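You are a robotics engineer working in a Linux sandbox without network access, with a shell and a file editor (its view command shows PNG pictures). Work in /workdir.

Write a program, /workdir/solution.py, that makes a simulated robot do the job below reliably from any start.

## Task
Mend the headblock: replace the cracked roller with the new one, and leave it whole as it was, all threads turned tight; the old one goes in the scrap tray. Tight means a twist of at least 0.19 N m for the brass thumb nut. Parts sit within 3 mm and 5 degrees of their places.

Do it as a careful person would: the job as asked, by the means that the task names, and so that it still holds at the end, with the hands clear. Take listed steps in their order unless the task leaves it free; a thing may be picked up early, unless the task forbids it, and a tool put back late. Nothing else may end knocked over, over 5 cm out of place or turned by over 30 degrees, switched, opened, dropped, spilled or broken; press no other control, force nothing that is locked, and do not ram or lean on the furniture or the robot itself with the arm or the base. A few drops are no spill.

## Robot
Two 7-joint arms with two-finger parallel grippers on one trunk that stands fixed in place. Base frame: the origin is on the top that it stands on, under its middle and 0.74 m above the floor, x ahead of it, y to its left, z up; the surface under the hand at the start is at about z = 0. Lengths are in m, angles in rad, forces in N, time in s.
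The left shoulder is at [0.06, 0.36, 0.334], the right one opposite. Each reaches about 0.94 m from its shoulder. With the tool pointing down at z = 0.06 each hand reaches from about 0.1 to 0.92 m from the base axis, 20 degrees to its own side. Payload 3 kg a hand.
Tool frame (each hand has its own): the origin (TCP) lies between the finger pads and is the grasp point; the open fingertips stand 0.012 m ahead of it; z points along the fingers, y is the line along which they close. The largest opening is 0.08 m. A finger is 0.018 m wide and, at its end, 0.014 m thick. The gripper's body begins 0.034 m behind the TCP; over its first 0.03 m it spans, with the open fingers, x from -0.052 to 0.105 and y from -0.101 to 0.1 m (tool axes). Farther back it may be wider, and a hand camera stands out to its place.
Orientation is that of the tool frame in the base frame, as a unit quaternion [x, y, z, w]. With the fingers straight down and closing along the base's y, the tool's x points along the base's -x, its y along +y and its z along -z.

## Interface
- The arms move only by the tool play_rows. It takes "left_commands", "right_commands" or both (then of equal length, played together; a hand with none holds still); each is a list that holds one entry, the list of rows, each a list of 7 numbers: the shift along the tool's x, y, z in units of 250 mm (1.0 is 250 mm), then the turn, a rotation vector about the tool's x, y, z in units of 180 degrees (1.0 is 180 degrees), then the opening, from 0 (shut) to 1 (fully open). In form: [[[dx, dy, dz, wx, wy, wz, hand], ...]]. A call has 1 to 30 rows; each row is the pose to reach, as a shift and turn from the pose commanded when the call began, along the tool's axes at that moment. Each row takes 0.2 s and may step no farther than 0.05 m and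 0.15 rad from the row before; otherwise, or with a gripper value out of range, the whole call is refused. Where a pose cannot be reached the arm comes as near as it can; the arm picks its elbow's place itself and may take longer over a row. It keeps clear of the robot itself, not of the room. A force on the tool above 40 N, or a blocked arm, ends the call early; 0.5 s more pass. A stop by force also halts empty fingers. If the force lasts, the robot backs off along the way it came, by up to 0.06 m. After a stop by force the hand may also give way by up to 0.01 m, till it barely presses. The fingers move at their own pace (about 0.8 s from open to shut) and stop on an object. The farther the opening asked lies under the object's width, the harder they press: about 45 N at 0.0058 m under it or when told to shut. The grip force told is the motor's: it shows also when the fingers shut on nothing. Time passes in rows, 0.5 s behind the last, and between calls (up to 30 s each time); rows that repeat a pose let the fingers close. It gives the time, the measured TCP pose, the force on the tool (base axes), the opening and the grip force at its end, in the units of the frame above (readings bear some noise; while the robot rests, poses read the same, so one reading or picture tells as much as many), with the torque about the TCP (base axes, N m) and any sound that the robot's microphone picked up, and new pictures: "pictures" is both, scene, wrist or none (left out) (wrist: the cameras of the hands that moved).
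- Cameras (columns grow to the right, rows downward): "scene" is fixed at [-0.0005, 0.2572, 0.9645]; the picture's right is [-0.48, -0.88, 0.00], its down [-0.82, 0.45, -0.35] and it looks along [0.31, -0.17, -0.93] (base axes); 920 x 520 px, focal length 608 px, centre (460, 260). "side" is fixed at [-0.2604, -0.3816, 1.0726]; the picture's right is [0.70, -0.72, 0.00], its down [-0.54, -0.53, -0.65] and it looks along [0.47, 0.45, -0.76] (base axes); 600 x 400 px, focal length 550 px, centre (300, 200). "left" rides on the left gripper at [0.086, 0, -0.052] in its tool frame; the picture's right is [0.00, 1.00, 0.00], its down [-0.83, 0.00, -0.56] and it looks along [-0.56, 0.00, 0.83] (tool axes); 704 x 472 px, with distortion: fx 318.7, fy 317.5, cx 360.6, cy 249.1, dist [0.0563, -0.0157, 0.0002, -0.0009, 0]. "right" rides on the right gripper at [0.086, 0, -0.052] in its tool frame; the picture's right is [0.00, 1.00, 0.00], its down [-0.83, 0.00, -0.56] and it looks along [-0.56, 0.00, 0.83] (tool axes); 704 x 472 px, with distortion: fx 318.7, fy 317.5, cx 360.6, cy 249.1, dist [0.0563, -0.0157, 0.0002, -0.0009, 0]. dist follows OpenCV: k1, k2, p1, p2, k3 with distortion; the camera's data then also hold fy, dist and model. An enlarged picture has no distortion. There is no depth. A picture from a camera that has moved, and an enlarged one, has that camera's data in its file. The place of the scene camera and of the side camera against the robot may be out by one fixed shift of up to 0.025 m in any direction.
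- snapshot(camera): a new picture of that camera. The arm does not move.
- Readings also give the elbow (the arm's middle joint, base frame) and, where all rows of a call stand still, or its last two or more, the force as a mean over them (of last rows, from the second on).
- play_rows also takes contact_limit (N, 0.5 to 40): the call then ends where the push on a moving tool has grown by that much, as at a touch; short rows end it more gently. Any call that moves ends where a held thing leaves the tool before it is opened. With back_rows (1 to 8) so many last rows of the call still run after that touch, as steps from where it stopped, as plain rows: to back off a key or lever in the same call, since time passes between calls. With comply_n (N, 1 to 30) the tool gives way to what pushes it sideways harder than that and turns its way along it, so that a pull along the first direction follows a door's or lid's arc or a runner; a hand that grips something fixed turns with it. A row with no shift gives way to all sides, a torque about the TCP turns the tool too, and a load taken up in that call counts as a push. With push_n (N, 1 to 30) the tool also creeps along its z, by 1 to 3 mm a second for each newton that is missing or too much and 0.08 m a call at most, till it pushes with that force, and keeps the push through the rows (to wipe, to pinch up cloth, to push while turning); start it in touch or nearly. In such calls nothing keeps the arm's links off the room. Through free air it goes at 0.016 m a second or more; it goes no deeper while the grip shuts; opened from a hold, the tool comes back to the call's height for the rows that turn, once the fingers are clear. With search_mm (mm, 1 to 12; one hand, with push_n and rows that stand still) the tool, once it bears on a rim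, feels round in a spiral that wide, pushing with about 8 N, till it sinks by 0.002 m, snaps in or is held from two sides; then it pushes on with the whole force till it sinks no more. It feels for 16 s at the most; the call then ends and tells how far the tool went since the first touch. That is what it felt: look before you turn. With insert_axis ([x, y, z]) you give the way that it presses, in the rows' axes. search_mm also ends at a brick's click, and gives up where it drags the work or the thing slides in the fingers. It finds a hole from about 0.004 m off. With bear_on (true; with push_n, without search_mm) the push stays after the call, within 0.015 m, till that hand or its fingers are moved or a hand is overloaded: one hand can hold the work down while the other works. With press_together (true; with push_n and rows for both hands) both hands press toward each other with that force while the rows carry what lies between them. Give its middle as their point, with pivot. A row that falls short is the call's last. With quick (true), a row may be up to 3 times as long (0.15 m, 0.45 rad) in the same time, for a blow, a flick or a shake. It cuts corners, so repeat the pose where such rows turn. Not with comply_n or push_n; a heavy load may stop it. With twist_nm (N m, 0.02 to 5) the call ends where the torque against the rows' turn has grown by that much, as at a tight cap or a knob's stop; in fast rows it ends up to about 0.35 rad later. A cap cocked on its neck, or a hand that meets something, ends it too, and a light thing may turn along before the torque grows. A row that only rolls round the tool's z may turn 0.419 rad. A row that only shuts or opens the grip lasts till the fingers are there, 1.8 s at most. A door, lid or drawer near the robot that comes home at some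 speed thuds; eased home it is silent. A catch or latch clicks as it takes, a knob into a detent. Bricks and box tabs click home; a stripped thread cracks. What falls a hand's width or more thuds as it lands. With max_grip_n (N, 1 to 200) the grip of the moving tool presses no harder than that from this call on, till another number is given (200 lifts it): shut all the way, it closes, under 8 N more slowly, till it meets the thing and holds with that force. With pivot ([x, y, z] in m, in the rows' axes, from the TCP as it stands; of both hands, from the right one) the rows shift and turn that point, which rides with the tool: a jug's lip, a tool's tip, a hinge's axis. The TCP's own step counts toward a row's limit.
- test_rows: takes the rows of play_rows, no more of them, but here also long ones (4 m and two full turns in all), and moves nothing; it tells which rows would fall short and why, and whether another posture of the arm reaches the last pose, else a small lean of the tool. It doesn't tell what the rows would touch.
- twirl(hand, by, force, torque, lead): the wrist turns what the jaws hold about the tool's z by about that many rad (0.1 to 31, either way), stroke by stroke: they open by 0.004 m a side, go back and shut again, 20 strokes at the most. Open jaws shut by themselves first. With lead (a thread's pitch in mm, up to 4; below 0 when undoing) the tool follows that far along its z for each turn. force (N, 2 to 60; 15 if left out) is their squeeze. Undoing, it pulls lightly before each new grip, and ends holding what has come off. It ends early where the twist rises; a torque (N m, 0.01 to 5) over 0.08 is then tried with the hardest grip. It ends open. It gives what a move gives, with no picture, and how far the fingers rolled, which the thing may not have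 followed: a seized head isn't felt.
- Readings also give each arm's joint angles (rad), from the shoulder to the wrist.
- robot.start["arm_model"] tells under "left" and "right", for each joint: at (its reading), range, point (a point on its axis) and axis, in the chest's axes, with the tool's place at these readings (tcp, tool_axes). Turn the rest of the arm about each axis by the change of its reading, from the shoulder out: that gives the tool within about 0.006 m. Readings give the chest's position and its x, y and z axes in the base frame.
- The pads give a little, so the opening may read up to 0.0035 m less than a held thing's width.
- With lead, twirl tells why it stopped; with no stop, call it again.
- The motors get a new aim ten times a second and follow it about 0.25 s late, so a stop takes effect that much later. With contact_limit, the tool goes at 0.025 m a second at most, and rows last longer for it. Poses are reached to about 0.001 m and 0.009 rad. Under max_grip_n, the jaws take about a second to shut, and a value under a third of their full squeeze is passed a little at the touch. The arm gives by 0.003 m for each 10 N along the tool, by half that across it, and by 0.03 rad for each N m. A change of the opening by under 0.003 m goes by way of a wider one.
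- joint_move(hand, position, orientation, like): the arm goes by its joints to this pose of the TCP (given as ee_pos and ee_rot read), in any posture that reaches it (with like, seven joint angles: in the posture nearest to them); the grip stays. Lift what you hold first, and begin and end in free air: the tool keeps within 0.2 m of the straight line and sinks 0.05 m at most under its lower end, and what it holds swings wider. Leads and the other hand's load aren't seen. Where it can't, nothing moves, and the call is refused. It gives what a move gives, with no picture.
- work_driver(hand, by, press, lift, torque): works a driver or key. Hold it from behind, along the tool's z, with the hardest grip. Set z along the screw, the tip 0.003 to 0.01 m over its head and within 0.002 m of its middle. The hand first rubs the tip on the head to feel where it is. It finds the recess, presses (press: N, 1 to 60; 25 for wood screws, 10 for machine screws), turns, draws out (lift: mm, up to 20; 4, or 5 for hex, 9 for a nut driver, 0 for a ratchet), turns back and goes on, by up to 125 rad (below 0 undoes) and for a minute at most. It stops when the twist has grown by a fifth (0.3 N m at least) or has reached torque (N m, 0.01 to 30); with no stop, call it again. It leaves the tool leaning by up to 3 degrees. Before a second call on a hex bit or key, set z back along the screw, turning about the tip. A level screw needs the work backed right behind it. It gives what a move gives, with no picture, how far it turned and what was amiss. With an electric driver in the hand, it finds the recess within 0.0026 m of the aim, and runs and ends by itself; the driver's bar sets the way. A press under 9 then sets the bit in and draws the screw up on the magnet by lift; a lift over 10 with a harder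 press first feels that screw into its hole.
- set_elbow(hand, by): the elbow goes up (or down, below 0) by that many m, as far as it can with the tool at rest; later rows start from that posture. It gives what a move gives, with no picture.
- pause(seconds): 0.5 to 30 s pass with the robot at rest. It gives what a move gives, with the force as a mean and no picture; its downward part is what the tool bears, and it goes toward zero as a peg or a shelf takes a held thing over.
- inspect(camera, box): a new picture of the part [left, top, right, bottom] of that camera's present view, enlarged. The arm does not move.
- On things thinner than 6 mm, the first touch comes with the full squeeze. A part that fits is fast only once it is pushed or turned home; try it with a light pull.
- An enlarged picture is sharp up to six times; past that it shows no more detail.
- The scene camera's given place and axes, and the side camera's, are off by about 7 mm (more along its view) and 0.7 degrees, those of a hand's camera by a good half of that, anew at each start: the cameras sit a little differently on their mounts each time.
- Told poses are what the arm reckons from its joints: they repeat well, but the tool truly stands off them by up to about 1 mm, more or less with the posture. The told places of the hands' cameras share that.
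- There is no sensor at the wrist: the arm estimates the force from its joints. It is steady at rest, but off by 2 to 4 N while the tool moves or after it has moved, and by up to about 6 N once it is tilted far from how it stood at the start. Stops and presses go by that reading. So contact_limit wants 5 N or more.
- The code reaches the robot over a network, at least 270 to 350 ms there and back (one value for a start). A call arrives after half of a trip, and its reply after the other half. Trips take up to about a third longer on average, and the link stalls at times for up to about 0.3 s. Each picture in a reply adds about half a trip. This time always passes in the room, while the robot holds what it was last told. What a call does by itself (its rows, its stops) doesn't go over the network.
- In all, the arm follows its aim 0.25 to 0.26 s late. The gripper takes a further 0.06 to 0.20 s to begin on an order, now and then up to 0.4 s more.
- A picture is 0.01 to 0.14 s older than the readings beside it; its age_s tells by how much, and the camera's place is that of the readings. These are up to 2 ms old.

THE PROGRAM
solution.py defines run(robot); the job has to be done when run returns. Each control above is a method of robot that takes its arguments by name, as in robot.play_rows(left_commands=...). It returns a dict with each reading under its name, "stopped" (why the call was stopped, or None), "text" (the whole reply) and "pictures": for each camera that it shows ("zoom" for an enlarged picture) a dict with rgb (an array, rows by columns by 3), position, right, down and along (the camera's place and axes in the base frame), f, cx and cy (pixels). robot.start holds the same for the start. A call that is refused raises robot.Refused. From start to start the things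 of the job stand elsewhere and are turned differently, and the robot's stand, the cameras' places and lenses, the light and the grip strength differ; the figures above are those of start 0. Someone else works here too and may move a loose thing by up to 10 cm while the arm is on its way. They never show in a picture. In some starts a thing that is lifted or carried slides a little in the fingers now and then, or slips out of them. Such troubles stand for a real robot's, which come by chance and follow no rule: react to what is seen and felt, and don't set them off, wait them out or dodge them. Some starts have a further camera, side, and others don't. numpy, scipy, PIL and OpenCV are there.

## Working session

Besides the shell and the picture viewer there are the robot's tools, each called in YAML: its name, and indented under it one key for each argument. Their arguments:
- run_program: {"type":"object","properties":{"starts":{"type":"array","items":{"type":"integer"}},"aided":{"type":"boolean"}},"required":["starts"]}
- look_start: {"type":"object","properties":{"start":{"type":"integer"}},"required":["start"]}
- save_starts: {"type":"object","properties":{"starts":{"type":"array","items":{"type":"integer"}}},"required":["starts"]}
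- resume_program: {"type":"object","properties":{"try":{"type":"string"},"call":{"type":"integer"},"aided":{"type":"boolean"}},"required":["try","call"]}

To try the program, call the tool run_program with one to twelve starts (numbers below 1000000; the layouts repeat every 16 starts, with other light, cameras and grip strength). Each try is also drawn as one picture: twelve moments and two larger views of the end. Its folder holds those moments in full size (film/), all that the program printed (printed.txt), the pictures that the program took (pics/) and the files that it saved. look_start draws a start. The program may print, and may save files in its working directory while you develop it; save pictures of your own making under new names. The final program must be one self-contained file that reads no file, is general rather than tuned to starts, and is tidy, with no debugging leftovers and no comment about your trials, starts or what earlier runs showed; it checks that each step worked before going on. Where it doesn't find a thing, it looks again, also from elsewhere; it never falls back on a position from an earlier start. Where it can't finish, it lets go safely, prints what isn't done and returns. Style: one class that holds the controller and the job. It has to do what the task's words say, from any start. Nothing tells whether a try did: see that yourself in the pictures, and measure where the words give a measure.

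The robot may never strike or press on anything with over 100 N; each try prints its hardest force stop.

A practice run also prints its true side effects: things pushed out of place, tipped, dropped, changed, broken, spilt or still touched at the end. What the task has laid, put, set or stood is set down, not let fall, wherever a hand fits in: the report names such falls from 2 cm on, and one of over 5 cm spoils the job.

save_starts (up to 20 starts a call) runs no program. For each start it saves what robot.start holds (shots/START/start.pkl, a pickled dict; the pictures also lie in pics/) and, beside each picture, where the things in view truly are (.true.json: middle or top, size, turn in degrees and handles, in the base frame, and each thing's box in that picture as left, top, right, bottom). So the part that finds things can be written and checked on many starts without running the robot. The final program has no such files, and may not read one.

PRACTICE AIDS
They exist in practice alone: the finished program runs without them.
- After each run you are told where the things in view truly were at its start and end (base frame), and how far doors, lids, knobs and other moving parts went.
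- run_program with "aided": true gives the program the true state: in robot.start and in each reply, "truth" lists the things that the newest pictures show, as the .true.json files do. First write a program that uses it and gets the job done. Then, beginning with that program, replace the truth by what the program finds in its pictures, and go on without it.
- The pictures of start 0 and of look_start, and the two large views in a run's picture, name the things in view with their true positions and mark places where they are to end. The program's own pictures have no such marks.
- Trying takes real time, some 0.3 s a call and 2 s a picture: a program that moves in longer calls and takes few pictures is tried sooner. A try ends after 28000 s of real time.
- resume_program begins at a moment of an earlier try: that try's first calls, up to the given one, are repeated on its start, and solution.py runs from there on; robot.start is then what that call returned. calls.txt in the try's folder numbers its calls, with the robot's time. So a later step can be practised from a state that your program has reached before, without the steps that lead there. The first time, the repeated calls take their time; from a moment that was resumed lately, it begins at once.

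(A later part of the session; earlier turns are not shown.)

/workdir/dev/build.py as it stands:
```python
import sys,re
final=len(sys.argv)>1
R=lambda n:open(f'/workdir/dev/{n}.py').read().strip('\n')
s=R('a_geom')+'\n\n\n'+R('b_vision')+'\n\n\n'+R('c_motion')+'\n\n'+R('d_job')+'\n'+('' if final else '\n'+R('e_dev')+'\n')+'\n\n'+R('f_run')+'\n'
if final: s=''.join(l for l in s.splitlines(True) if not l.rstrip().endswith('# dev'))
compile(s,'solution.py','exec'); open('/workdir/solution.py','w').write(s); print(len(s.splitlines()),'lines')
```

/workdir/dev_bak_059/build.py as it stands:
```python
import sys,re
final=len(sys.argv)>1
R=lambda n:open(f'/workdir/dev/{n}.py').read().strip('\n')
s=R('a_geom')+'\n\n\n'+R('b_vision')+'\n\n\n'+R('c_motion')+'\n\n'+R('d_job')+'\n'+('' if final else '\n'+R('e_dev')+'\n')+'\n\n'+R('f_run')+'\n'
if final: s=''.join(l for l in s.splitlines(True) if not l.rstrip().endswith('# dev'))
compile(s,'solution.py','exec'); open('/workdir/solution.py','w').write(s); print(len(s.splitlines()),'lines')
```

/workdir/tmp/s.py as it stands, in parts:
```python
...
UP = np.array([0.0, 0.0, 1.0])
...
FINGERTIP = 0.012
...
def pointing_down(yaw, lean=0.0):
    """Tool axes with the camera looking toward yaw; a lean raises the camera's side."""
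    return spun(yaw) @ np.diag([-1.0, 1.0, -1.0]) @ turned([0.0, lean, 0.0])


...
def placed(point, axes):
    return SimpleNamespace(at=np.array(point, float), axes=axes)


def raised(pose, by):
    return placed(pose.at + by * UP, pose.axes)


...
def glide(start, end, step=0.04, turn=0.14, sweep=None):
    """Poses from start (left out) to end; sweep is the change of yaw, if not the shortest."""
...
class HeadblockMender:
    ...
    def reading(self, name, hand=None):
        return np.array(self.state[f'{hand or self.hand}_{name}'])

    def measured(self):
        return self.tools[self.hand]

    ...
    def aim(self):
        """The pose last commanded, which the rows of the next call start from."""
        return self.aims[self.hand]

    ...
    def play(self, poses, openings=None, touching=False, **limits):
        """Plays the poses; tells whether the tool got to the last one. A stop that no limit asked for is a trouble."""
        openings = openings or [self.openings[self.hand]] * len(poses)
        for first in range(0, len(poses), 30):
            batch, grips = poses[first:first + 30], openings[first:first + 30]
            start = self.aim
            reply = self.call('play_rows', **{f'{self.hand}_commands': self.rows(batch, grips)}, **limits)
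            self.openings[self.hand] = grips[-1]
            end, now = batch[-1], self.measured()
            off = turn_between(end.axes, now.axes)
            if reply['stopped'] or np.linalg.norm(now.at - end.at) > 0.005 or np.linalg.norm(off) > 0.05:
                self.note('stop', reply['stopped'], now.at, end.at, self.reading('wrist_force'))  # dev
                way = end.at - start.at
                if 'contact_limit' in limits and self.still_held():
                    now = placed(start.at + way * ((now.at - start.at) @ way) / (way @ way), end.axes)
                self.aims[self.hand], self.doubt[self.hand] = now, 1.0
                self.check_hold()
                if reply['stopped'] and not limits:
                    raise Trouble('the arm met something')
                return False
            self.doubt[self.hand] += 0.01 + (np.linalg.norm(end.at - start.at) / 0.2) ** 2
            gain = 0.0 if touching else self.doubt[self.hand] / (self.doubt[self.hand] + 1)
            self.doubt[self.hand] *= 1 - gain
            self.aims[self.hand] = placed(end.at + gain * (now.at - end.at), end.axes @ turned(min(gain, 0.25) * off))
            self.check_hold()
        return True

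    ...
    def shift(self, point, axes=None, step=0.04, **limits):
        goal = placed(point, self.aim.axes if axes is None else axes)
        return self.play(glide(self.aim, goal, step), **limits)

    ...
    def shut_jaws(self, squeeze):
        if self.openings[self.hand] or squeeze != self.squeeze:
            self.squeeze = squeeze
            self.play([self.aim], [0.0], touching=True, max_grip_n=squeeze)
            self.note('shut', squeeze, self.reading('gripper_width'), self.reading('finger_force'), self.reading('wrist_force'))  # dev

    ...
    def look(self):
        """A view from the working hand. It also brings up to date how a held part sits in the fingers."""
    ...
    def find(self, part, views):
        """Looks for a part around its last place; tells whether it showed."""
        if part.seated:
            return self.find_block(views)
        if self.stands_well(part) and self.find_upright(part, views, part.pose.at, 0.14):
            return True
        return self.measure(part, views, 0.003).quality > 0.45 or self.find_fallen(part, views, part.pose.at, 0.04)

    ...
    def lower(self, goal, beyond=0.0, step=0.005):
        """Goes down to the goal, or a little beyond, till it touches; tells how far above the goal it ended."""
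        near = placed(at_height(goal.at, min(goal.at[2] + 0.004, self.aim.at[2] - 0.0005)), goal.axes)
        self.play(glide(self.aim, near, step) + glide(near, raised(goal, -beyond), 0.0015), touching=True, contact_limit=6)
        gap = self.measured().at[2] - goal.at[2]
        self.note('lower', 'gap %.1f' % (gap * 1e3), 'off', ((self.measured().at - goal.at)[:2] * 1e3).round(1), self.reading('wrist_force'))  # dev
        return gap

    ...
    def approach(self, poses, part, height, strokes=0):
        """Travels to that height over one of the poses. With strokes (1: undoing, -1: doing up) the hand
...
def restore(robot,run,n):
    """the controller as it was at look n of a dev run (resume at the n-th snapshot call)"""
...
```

resume_program:
  try: "059_start279"
  call: 375

```text
start 279: the program ran to its end; ended at 1015 s after 136 calls; force stops 3, the hardest at 40 N; side effects: none; picture: runs/061_start279/film.png
truly, at the start (base frame, m): headblock middle [0.165, 0.152, 0.035], turned -85.0 degrees; new roller middle [0.357, 0.175, 0.01], turned -49.0 degrees; head cover middle [0.165, 0.152, 0.053], turned -85.0 degrees; brass thumb nut middle [0.158, 0.23, 0.065], turned -85.0 degrees; brass thumb nut middle [0.172, 0.074, 0.065], turned -85.0 degrees; cracked roller middle [0.156, 0.115, 0.034], turned -85.0 degrees; scrap tray top [0.32, -0.002, 0.004], turned 0.0 degrees; headblock leaflet middle [0.541, 0.1, 0.133], turned -98.0 degrees; green tile block middle [0.56, 0.46, 0.048], turned 89.0 degrees; green tour shirt middle [0.343, 0.591, 0.032], its own corners (two of the hem, then the upper outer ends) [[0.264, 0.587, 0.001], [0.336, 0.595, 0.001], [0.392, 0.493, 0.001], [0.288, 0.668, 0.001]], the middle of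 its top edge [0.427, 0.569, 0.005], 20% lying open; scrap tray middle [0.32, -0.002, 0.014], turned 0.0 degrees; step one key middle [0.443, 0.789, 0.123], slid to -0.0 (shut 0.0, open 0.003); step two key middle [0.485, 0.789, 0.123], slid to -0.0 (shut 0.0, open 0.003); step three key middle [0.527, 0.789, 0.123], slid to -0.0 (shut 0.0, open 0.003); green spares tray middle [0.318, 0.375, 0.006], turned -88.0 degrees; step four key middle [0.569, 0.789, 0.123], slid to -0.0 (shut 0.0, open 0.003)
truly, at the end (base frame, m): headblock middle [0.166, 0.152, 0.035], turned -85.0 degrees; new roller middle [0.157, 0.116, 0.034], turned -84.0 degrees; head cover middle [0.166, 0.152, 0.053], turned -84.0 degrees; brass thumb nut middle [0.158, 0.23, 0.071], turned 7.0 degrees; brass thumb nut middle [0.321, 0.23, 0.007], turned -98.0 degrees; cracked roller middle [0.323, 0.001, 0.014], turned -117.0 degrees; scrap tray top [0.322, -0.001, 0.004], turned -2.0 degrees; green spares tray middle [0.318, 0.375, 0.006], turned -88.0 degrees; scrap tray middle [0.322, -0.001, 0.014], turned -2.0 degrees; headblock leaflet middle [0.541, 0.1, 0.133], turned -98.0 degrees; green tour shirt middle [0.343, 0.591, 0.032], its own corners (two of the hem, then the upper outer ends) [[0.264, 0.587, 0.001], [0.336, 0.595, 0.001], [0.392, 0.493, 0.001], [0.288, 0.668, 0.001]], the middle of its top edge [0.427, 0.569, 0.005], 20% lying open; green tile block middle [0.56, 0.46, 0.048], turned 89.0 degrees; step four key middle [0.569, 0.789, 0.123], slid to -0.0 (shut 0.0, open 0.003)
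truly, parts that move: step one key slides from 0 (shut) to 3 (open) mm: -0 at the start, -0 to -0 on the way, -0 at the end; step two key slides from 0 (shut) to 3 (open) mm: -0 at the start, -0 to -0 on the way, -0 at the end; step three key slides from 0 (shut) to 3 (open) mm: -0 at the start, -0 to -0 on the way, -0 at the end; step four key slides from 0 (shut) to 3 (open) mm: -0 at the start, -0 to -0 on the way, -0 at the end
nut: the fingers meet something beside the nut.
nut: the fingers meet something beside the nut.
nut: the fingers meet something beside the nut.
True [('nut', True, np.False_, array([0.157 , 0.2299, 0.0715])), ('nut', False, np.False_, array([0.3198, 0.2305, 0.0072])), ('cover', True, np.False_, array([0.1643, 0.1525, 0.0518])), ('cracked roller', False, np.False_, array([0.3201, 0.0003, 0.014 ])), ('new roller', True, np.False_, array([0.1558, 0.116 , 0.0342]))]
```

```bash
cd /workdir; grep -v sight runs/061_start279/log.txt | grep -v " look " | cut -c1-280; cat tmp/mockA.txt tmp/mockB.txt | sed -E 's/roller \[[^]]*\]//' | cut -c1-220 | grep -v "{} \[\] 0"; wc -l tmp/mock[AB].txt
```

```text
799.3 STEP nut
811.3 plan 0 margin 0.109 room 0.001 [0.2557 0.0823 0.0156] yaw -39 lean 0.32
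820.3 fetch nut q 0.87 [0.2552 0.0828 0.0073] [-0.2718  0.1521  0.3545] 
824.0 stop stopped in row 6 (right hand): the force on the tool changed by as much as was asked; the commanded pose now lies on the row's line, as far along as the tool got [0.2552 0.0835 0.0296] [0.2552 0.0828 0.0159] [-0.3  2.7  1.7]
824.0 lower gap 13.7 off [-0.   0.7] [-0.3  2.7  1.7]
825.2 stop stopped in row 2 (right hand): the force on the tool changed by as much as was asked; the commanded pose now lies on the row's line, as far along as the tool got [0.2552 0.0836 0.0295] [0.2552 0.0828 0.0159] [1.4 1.1 1.3]
825.2 lower gap 13.6 off [-0.   0.8] [1.4 1.1 1.3]
825.2 TROUBLE the fingers meet something beside the nut
826.9 STEP nut
837.9 block q 0.78 s 344 [0.1651 0.1517 0.0002] [ 0.2188 -0.6447  0.1991] turn 0.13 
837.9 plan 11 margin 0.117 room -0.005 [0.2555 0.0827 0.0144] yaw 164 lean 0.00
843.9 plan 0 margin 0.123 room 0.004 [0.2557 0.0823 0.0261] yaw 180 lean 0.00
850.8 stop stopped in row 14 (right hand): the force on the tool changed by as much as was asked; the commanded pose now lies on the row's line, as far along as the tool got [0.256  0.0827 0.0265] [0.2557 0.0823 0.0121] [0.  0.9 1.6]
850.8 lower gap 0.4 off [0.4 0.4] [0.  0.9 1.6]
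853.3 stop stopped in row 9 (right hand): the force on the tool passed its limit at 40 N (the readings are from after the stop); the commanded pose is now the measured one [0.2573 0.0823 0.0265] [0.2917 0.0824 0.0265] [-0.1  0.5 -0.3]
855.1 plan 0 margin 0.099 room -0.001 [0.2737 0.0823 0.0157] yaw -61 lean 0.32
863.8 plan 0 margin 0.109 room 0.002 [0.2564 0.0829 0.0154] yaw -39 lean 0.32
868.6 fetch nut q 0.85 [0.2559 0.0827 0.0072] [-0.2391  0.1792  0.1882] 
872.3 stop stopped in row 6 (right hand): the force on the tool changed by as much as was asked; the commanded pose now lies on the row's line, as far along as the tool got [0.2554 0.083  0.0293] [0.2559 0.0827 0.0158] [2.1 1.5 1.1]
872.3 lower gap 13.5 off [-0.4  0.3] [2.1 1.5 1.1]
873.5 stop stopped in row 2 (right hand): the force on the tool changed by as much as was asked; the commanded pose now lies on the row's line, as far along as the tool got [0.2553 0.0829 0.0293] [0.2559 0.0827 0.0158] [0.3 2.  0.6]
873.5 lower gap 13.5 off [-0.5  0.2] [0.3 2.  0.6]
873.5 TROUBLE the fingers meet something beside the nut
875.1 STEP nut
886.7 block q 0.77 s 339 [0.165  0.152  0.0002] [-0.0532  0.2993  0.2299] turn -0.03 
886.7 plan 11 margin 0.117 room -0.004 [0.2561 0.0825 0.0145] yaw 164 lean 0.00
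892.7 plan 0 margin 0.123 room 0.004 [0.2559 0.0826 0.0261] yaw 180 lean 0.00
899.5 stop stopped in row 14 (right hand): the force on the tool changed by as much as was asked; the commanded pose now lies on the row's line, as far along as the tool got [0.2562 0.0824 0.0266] [0.2559 0.0826 0.0121] [0.7 0.9 2. ]
899.5 lower gap 0.5 off [ 0.3 -0.1] [0.7 0.9 2. ]
902.4 stop stopped in row 11 (right hand): the force on the tool passed its limit at 40 N (the readings are from after the stop); the commanded pose is now the measured one [0.2656 0.0842 0.0267] [0.2919 0.0825 0.0266] [ 1.9  0.1 -0.3]
904.3 plan 0 margin 0.099 room -0.001 [0.2739 0.0826 0.0157] yaw -61 lean 0.32
915.1 fetch nut q 0.85 [0.2626 0.0842 0.0073] [-0.2811  0.0425  0.328 ] 
918.8 stop stopped in row 6 (right hand): the force on the tool changed by as much as was asked; the commanded pose now lies on the row's line, as far along as the tool got [0.2628 0.0846 0.0281] [0.2626 0.0842 0.0159] [ 1.  -0.7  2.5]
918.8 lower gap 12.2 off [0.3 0.5] [ 1.  -0.7  2.5]
920.1 stop stopped in row 2 (right hand): the force on the tool changed by as much as was asked; the commanded pose now lies on the row's line, as far along as the tool got [0.2626 0.0845 0.0282] [0.2626 0.0842 0.0159] [0.  0.3 2.1]
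920.1 lower gap 12.3 off [0.1 0.4] [0.  0.3 2.1]
920.1 TROUBLE the fingers meet something beside the nut
921.7 STEP nut
933.3 block q 0.77 s 338 [0.1652 0.1519 0.0002] [ 0.1743 -0.1336  0.2053] turn 0.01 
933.3 plan 11 margin 0.120 room -0.005 [0.2629 0.0841 0.0145] yaw 164 lean 0.00
939.2 plan 0 margin 0.126 room 0.006 [0.2626 0.0836 0.026 ] yaw 180 lean 0.00
945.9 stop stopped in row 14 (right hand): the force on the tool changed by as much as was asked; the commanded pose now lies on the row's line, as far along as the tool got [0.2629 0.0841 0.0264] [0.2626 0.0836 0.012 ] [0.5 0.7 0.8]
945.9 lower gap 0.4 off [0.4 0.5] [0.5 0.7 0.8]
948.4 stop stopped in row 9 (right hand): the force on the tool passed its limit at 40 N (the readings are from after the stop); the commanded pose is now the measured one [0.2627 0.0873 0.0267] [0.2532 0.1185 0.0264] [0.4 0.6 1.4]
950.3 plan 0 margin 0.131 room 0.001 [0.2579 0.101  0.0156] yaw -151 lean -0.32
952.8 plan 0 margin 0.109 room 0.000 [0.2629 0.0858 0.0157] yaw -39 lean 0.32
965.0 fetch nut q 0.83 [0.2626 0.0859 0.0072] [-0.2426  0.1107  0.3284] 
969.4 lower gap 0.3 off [ 0.2 -0.1] [0.4 1.9 0.6]
971.2 shut 38 0.0244 36.4 [1.1 1.8 0. ]
973.3 plan 32 margin 0.032 room 0.017 [ 0.1799 -0.0498  0.0199] yaw 120 lean 0.32
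980.0 grip nut q 0.94 [ 0.2376  0.0444 -0.12    0.0011  0.2192  0.0058] w 0.0244 
984.3 stop stopped in row 9 (right hand): the force on the tool changed by as much as was asked; the commanded pose now lies on the row's line, as far along as the tool got [ 0.1796 -0.0495  0.0161] [ 0.1799 -0.0497  0.0118] [ 3.1 -0.6  2.4]
984.3 lower gap 0.3 off [-0.2  0.2] [ 3.1 -0.6  2.4]
986.9 plan 5 margin 0.024 room 0.021 [ 0.1798 -0.0498  0.0148] yaw 119 lean 0.00
991.0 fetch nut q 0.89 [ 0.1799 -0.0498  0.0068] [-0.3243 -0.1207 -0.1395] 
995.5 lower gap -0.1 off [-0. -0.] [-0.3  1.2  0.7]
997.1 shut 38 0.0245 36.3 [-0.3  1.8  0.5]
999.2 plan 9 margin 0.016 room 0.008 [0.1569 0.2294 0.0781] yaw 119 lean 0.00
1003.8 grip nut q 0.92 [-0.0708  0.0341 -0.3089  0.0026 -0.1364  0.0001] w 0.0245 
1003.8 block q 0.90 s 281 [ 0.165   0.1525 -0.    ] [-0.2429  0.5978 -0.047 ] turn 0.06 
1003.8 stud q 0.43 [ 0.1575  0.2305 -0.    ] [0.951  0.4246]
1007.8 stop stopped in row 6 (right hand): the force on the tool changed by as much as was asked; the commanded pose now lies on the row's line, as far along as the tool got [0.1569 0.2304 0.0839] [0.1576 0.2304 0.0737] [1.  0.7 1.7]
1007.8 lower gap 6.2 off [-0.7  0.1] [1.  0.7 1.7]
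1007.8 grip nut q 0.86 [ 0.1503  0.0255 -0.0783 -0.0033 -0.1256 -0.0002] w 0.0245 
1011.1 stop stopped in row 2 (right hand): it sank and bears again, or is held from two sides; the commanded pose is now the measured one [0.157  0.23   0.0783] [0.1577 0.2305 0.0839] [-1.2  0.8  0.8]
1011.1 grip nut q 0.86 [ 0.1453  0.0514 -0.1023 -0.0024 -0.0335 -0.0002] w 0.0245 
1011.1 felt gap 0.7 [-0.6249 -0.2387  0.5293]
408 OK  block 0.199 0.153 -134  swings [1, 6, 1, 6] hands 0 short 2 nosw 0 drawn 0 elb 1 {'leaflet': (-0.003, 'look into the headbloc')} [] 0 17s
410 FAIL block 0.259 0.098 -89  swings [6, 6, 6] hands 0 short 0 nosw 24 drawn 0 elb 0 {'scrap': (-0.002, 'put the cover on')} ['  File "mock_src", line 1198, in find_fallen', '  File "mock_src", line 1559, in recover', 
67 OK  block 0.236 0.025 -87  swings [6, 6, 6, 6] hands 6 short 0 nosw 2 drawn 0 elb 0 {'leaflet': (-0.005, 'put the cover on')} ['do up the second nut: the nut now lies out of easy reach.'] 1 18s
68 OK  block 0.337 -0.009 -89  swings [6, 6, 6, 6] hands 4 short 0 nosw 1 drawn 0 elb 0 {'shirt': (-0.005, 'put the cover on')} ['put the cover on: the cover now lies out of easy reach.'] 1 16s
71 OK  block 0.165 0.152 -85  swings [6, 1, 5, 1] hands 0 short 0 nosw 0 drawn 0 elb 0 {} ['put the cover on: the cover now lies out of easy reach.'] 1 15s
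72 OK  block 0.211 0.114 -103  swings [6, 6, 5, 6] hands 0 short 0 nosw 0 drawn 0 elb 0 {} ['do up the first nut: the nut now lies out of easy reach.', 'do up the second nut: the nut now lies out of easy reach.'] 2 15s
73 OK  block 0.164 0.010 -73  swings [4, 1, 6, 1] hands 4 short 0 nosw 4 drawn 0 elb 0 {'leaflet': (-0.001, 'do up the first nut')} [] 0 17s
75 OK  block 0.258 0.101 -130  swings [6, 6, 6, 5] hands 0 short 0 nosw 4 drawn 0 elb 0 {'shirt': (-0.0, 'put the new roller on')} [] 0 14s
76 OK  block 0.250 0.123 -80  swings [6, 6, 6, 6] hands 2 short 3 nosw 0 drawn 1 elb 1 {} ['do up the second nut: the arm finds no way to the nut.', 'do up the second nut: the nut now lies out of easy reach.'] 3 16s
83 OK  block 0.236 0.025 -87  swings [6, 6, 6, 6] hands 6 short 0 nosw 2 drawn 1 elb 0 {'leaflet': (-0.003, 'do up the first nut')} ['do up the second nut: the nut now lies out of easy reach.'] 1 17s
84 OK  block 0.337 -0.009 -89  swings [6, 6, 6, 6] hands 4 short 2 nosw 1 drawn 2 elb 1 {'leaflet': (-0.001, 'put the cover on'), 'tile': (-0.008, 'put the cover on'), 'shirt': (-0.001, 'put the cover on')} ['put the cov
85 FAIL block 0.216 0.125 -92  swings [6, 6] hands 0 short 0 nosw 1 drawn 8 elb 0 {} ['put the new roller on: the arm finds no way to the new roller.'] 8 17s
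86 OK  block 0.165 0.107 -70  swings [6, 1, 5, 1] hands 0 short 6 nosw 0 drawn 0 elb 3 {'leaflet': (-0.001, 'put the cover on')} [] 0 14s
88 OK  block 0.211 0.114 -103  swings [6, 6, 5, 6] hands 0 short 0 nosw 0 drawn 0 elb 0 {} ['do up the second nut: the nut now lies out of easy reach.'] 1 14s
89 OK  block 0.164 0.010 -73  swings [4, 1, 6, 1] hands 4 short 0 nosw 4 drawn 0 elb 0 {'leaflet': (-0.0, 'do up the second nut')} [] 0 16s
90 OK  block 0.215 0.032 -118  swings [5, 6, 6, 6] hands 6 short 5 nosw 1 drawn 1 elb 2 {'leaflet': (-0.007, 'put the new roller on')} [] 0 18s
91 OK  block 0.258 0.101 -130  swings [6, 6, 6, 6] hands 0 short 2 nosw 2 drawn 1 elb 1 {'shirt': (-0.003, 'put the new roller on')} [] 0 16s
92 OK  block 0.250 0.123 -80  swings [6, 6, 6, 6] hands 0 short 0 nosw 0 drawn 1 elb 0 {'leaflet': (-0.01, 'do up the second nut'), 'spares': (0.0, 'do up the second nut')} ['do up the second nut: the nut now lies out of
95 OK  block 0.213 0.116 -76  swings [6, 2, 6, 2] hands 0 short 0 nosw 0 drawn 0 elb 0 {} ['put the new roller on: the new roller now lies out of easy reach.'] 1 15s
  20 tmp/mockA.txt
  32 tmp/mockB.txt
  52 total
```

```bash
cd /workdir; cat > dev/x2.py <<'EOF'
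def run(robot):
    m = restore(robot, '059_start279', 69)
    part = m.parts[0]
    m.find(part, [m.look()])
    for tag, deep, push, step in [('pre1', 0.001, 0, 0.003), ('push4', 0, 4, 0.003), ('pre2', 0.002, 0, 0.003), ('pre0.3', 0.0003, 0, 0.003)]:
        for _ in range(4):
            pose = part.pose
            way = np.array([0.274, 0.087, pose.at[2]]) - pose.at
            way = 0.036 * way / np.linalg.norm(way)
            m.openings[m.hand] = 0.0
            press, _ = m.approach([placed(pose.at + (0.007 + FINGERTIP) * UP, pointing_down(np.pi))], part, 0.03)
            m.lower(press, 0.014, 0.003)
            start = raised(m.aim, -deep)
            limits = {'push_n': push} if push else {'max_grip_n': 38}
            ok = m.play([start] * (6 if push else 2) + glide(start, placed(start.at + way, start.axes), step), touching=True, **limits)
            force, z = m.reading('wrist_force'), m.measured().at[2]
            m.aims[m.hand] = m.measured()
            m.openings[m.hand] = 0.04
            m.play(glide(m.aim, raised(m.aim, 0.02), 0.01), [0.0] * 2 + [0.0] * 5)
            m.openings[m.hand] = 0.05
            m.shift(m.aim.at + 0.08 * UP)
            part.pose = placed(pose.at + way / 2, pose.axes)
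            m.find(part, [m.look()])
            print(tag, ok, force, 'z %.1f aim %.1f' % (z * 1e3, start.at[2] * 1e3), 'moved', (part.pose.at - pose.at) * 1e3, flush=True)
EOF
dev/xp; grep -v sight tmp/mock/410.txt | grep -B12 -A3 -m1 "does not lie" | cut -c1-150; grep -A3 "MOVED new" tmp/mock/85.txt
```

```text
314 MOVED new roller [0.176 0.417 0.01 ]
314 plan 75 margin -0.003 room -0.020 [0.179 0.416 0.026] yaw 156 lean -0.57
317 TROUBLE the arm finds no way to the new roller
318 STEP put the new roller on
```

resume_program:
  try: "059_start279"
  call: 375

```text
start 279: the program ran to its end; ended at 1010 s after 114 calls; force stops 3, the hardest at 40 N; side effects: none; picture: runs/062_start279/film.png
truly, at the start (base frame, m): headblock middle [0.165, 0.152, 0.035], turned -85.0 degrees; new roller middle [0.357, 0.175, 0.01], turned -49.0 degrees; head cover middle [0.165, 0.152, 0.053], turned -85.0 degrees; brass thumb nut middle [0.158, 0.23, 0.065], turned -85.0 degrees; brass thumb nut middle [0.172, 0.074, 0.065], turned -85.0 degrees; cracked roller middle [0.156, 0.115, 0.034], turned -85.0 degrees; scrap tray top [0.32, -0.002, 0.004], turned 0.0 degrees; headblock leaflet middle [0.541, 0.1, 0.133], turned -98.0 degrees; green tile block middle [0.56, 0.46, 0.048], turned 89.0 degrees; green tour shirt middle [0.343, 0.591, 0.032], its own corners (two of the hem, then the upper outer ends) [[0.264, 0.587, 0.001], [0.336, 0.595, 0.001], [0.392, 0.493, 0.001], [0.288, 0.668, 0.001]], the middle of its top edge [0.427, 0.569, 0.005], 20% lying open; scrap tray middle [0.32, -0.002, 0.014], turned 0.0 degrees; step one key middle [0.443, 0.789, 0.123], slid to -0.0 (shut 0.0, open 0.003); step two key middle [0.485, 0.789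, 0.123], slid to -0.0 (shut 0.0, open 0.003); step three key middle [0.527, 0.789, 0.123], slid to -0.0 (shut 0.0, open 0.003); green spares tray middle [0.318, 0.375, 0.006], turned -88.0 degrees; step four key middle [0.569, 0.789, 0.123], slid to -0.0 (shut 0.0, open 0.003)
truly, at the end (base frame, m): headblock middle [0.165, 0.153, 0.035], turned -84.0 degrees; new roller middle [0.157, 0.116, 0.034], turned -84.0 degrees; head cover middle [0.166, 0.152, 0.053], turned -84.0 degrees; brass thumb nut middle [0.275, 0.087, 0.007], turned -159.0 degrees; brass thumb nut middle [0.321, 0.23, 0.007], turned -98.0 degrees; cracked roller middle [0.32, -0.008, 0.014], turned -110.0 degrees; scrap tray top [0.32, -0.01, 0.004], turned 5.0 degrees; scrap tray middle [0.32, -0.01, 0.014], turned 5.0 degrees; headblock leaflet middle [0.541, 0.1, 0.133], turned -98.0 degrees; green spares tray middle [0.318, 0.375, 0.006], turned -88.0 degrees; green tile block middle [0.56, 0.46, 0.048], turned 89.0 degrees; step four key middle [0.569, 0.789, 0.123], slid to -0.0 (shut 0.0, open 0.003)
truly, parts that move: step one key slides from 0 (shut) to 3 (open) mm: -0 at the start, -0 to -0 on the way, -0 at the end; step two key slides from 0 (shut) to 3 (open) mm: -0 at the start, -0 to -0 on the way, -0 at the end; step three key slides from 0 (shut) to 3 (open) mm: -0 at the start, -0 to -0 on the way, -0 at the end; step four key slides from 0 (shut) to 3 (open) mm: -0 at the start, -0 to -0 on the way, -0 at the end
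pre1 True [-1.2 -1.1  5.6] z 27.5 aim 25.6 moved [20.4783  7.3772  0.134 ]
pre1 True [3.1 3.4 2.9] z 26.4 aim 25.6 moved [-16.3569 -25.04    -0.1067]
pre1 True [0.  0.3 4.3] z 26.6 aim 25.5 moved [13.8199 20.2323  0.2985]
pre1 True [ 1.1 -1.5  4.2] z 26.4 aim 25.7 moved [ 8.7727 24.8785 -0.0321]
push4 True [1.6 2.3 7.4] z 26.6 aim 26.6 moved [ -9.9654 -25.9714  -0.273 ]
push4 True [ 0.3 -1.8  4.3] z 26.6 aim 26.4 moved [13.5953 20.9189  0.2809]
push4 True [1.2 1.8 5.7] z 26.6 aim 26.7 moved [-19.2674 -26.9589  -0.0152]
push4 True [-1.7 -0.9  4.1] z 26.4 aim 26.6 moved [14.7437 18.8316  0.076 ]
pre2 True [1.  3.6 3.6] z 26.4 aim 24.6 moved [-20.5279 -27.6172  -0.295 ]
pre2 False [ 1.1  0.  -0.4] z 26.7 aim 24.7 moved [7.2175 9.1677 0.0052]
pre2 False [0.5 1.6 0.2] z 26.6 aim 24.6 moved [ 3.1043  3.9498 -0.0184]
pre2 False [1.  1.6 0.2] z 27.0 aim 24.6 moved [4.0169 6.4559 0.119 ]
pre0.3 True [ 1.4  1.5 -1.4] z 26.7 aim 26.2 moved [-0.4836 -0.3083 -0.0233]
pre0.3 True [2.  2.2 0.1] z 26.4 aim 26.3 moved [-2.2736 -5.1404  0.005 ]
pre0.3 True [-0.5  0.3 -0.3] z 26.4 aim 26.5 moved [2.8319 3.9648 0.2526]
pre0.3 True [ 2.5  1.1 -0.1] z 25.8 aim 26.4 moved [-1.1377  0.1336 -0.2459]
```

```bash
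cd /workdir && grep -n "push_n=8" dev/*.py && sed -n '/def draw_out/,/^    def [a-z_]*(self.*:$/p' dev/d_job.py | head -90
```

```text
dev/d_job.py:324:        self.play([self.aim] * 6 + glide(self.aim, placed(self.aim.at + way, self.aim.axes), 0.003), touching=True, push_n=8)
    def draw_out(self, part):
        """Presses the shut fingers on a part that they can't get around, and draws it to where there is more room."""
        def room(way):
            to_slide = sum(min(things.query((outline + share * way)[:, :2])[0].min(), 0.012) for share in (0.3, 0.6, 1))
            return 2 * to_slide + max(hand_margin(placed(grasp.at + way, grasp.axes), 2 * part.shape.half[1], tops) for grasp in grasps)

        pose, tops, depth = part.pose, self.tops(part), depth_of(part.shape, part.pose.axes)
        grasps = [self.grasp_pose(part, pose, yaw) for yaw in self.yaws_for(part, pose, False)]
        things, outline = cKDTree(tops[tops[:, 2] > pose.at[2] - depth + 0.004, :2]), carried(pose, part.shape.tops)
        way = max((0.036 * heading(angle) for angle in np.radians(np.arange(0, 360, 15))), key=room)
        self.bumps, self.openings[self.hand] = self.bumps[:0], 0.0
        presses = [placed(pose.at + (depth + FINGERTIP) * UP, pointing_down(yaw, lean)) for lean in LEANS
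                   for yaw in bearing_of(pose) + np.radians(np.arange(0, 360, 30))]
        roomy = [press for press in presses if hand_margin(placed(press.at + way, press.axes), 0, tops) > 0]
        press, _ = self.approach(roomy or presses, part, 0.03)
        self.lower(press, 2 * depth, 0.003)
        self.play([self.aim] * 6 + glide(self.aim, placed(self.aim.at + way, self.aim.axes), 0.003), touching=True, push_n=8)
        self.aims[self.hand] = self.measured()
        self.shift(self.aim.at + 0.04 * UP, step=0.01)
        part.pose = placed(pose.at + way / 2, pose.axes)

    def approach_to_grasp(self, part, strokes):
```

```bash
cd /workdir && ls && wc -l dev/*.py
```

```text
dev
dev_bak_052
dev_bak_057
dev_bak_059
pics
runs
shots
solution.py
start0
tmp
   204 dev/a_geom.py
   494 dev/b_vision.py
    69 dev/base.py
     6 dev/build.py
   325 dev/c_motion.py
   881 dev/d_job.py
    23 dev/e1.py
     9 dev/e10.py
    14 dev/e11.py
    23 dev/e12.py
    34 dev/e13.py
    22 dev/e2.py
    32 dev/e3.py
    28 dev/e4.py
    20 dev/e5.py
    33 dev/e6.py
    28 dev/e7.py
    15 dev/e8.py
    44 dev/e9.py
    17 dev/e_dev.py
     9 dev/ed.py
     4 dev/f_run.py
    15 dev/jumps.py
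    31 dev/k1.py
    50 dev/kin.py
    71 dev/lib.py
   191 dev/mock.py
    12 dev/mont.py
     9 dev/moved.py
    21 dev/off.py
     8 dev/pk2png.py
     6 dev/surveys.py
     8 dev/truth.py
    11 dev/undef.py
    17 dev/x1.py
    24 dev/x2.py
    50 dev/xb.py
  2858 total
```

```bash
cd /workdir && sed -i 's/touching=True, push_n=8)/touching=True, push_n=4)/' dev/d_job.py && grep -n "push_n" dev/[abcd]_*.py && python3 dev/build.py final && python3 dev/undef.py; wc solution.py; grep -n "# dev\|open(\|pickle\|truth\|import " solution.py; mkdir -p dev_bak_063 && cp dev/*.py dev_bak_063/ && cp solution.py dev_bak_063/solution_final.py
```

```text
dev/d_job.py:324:        self.play([self.aim] * 6 + glide(self.aim, placed(self.aim.at + way, self.aim.axes), 0.003), touching=True, push_n=4)
dev/d_job.py:700:                    self.play([self.aim] * 2, touching=True, push_n=6, search_mm=4)
1883 lines
undefined set()
no attr set()
unused methods {'mend', '__init__'}
unused {'run'}
  1883  11780 101317 solution.py
2:from contextlib import suppress
3:from itertools import pairwise
4:from types import SimpleNamespace
6:import cv2
7:import numpy as np
8:from scipy import ndimage
9:from scipy.spatial import cKDTree
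10:from scipy.spatial.transform import Rotation
```

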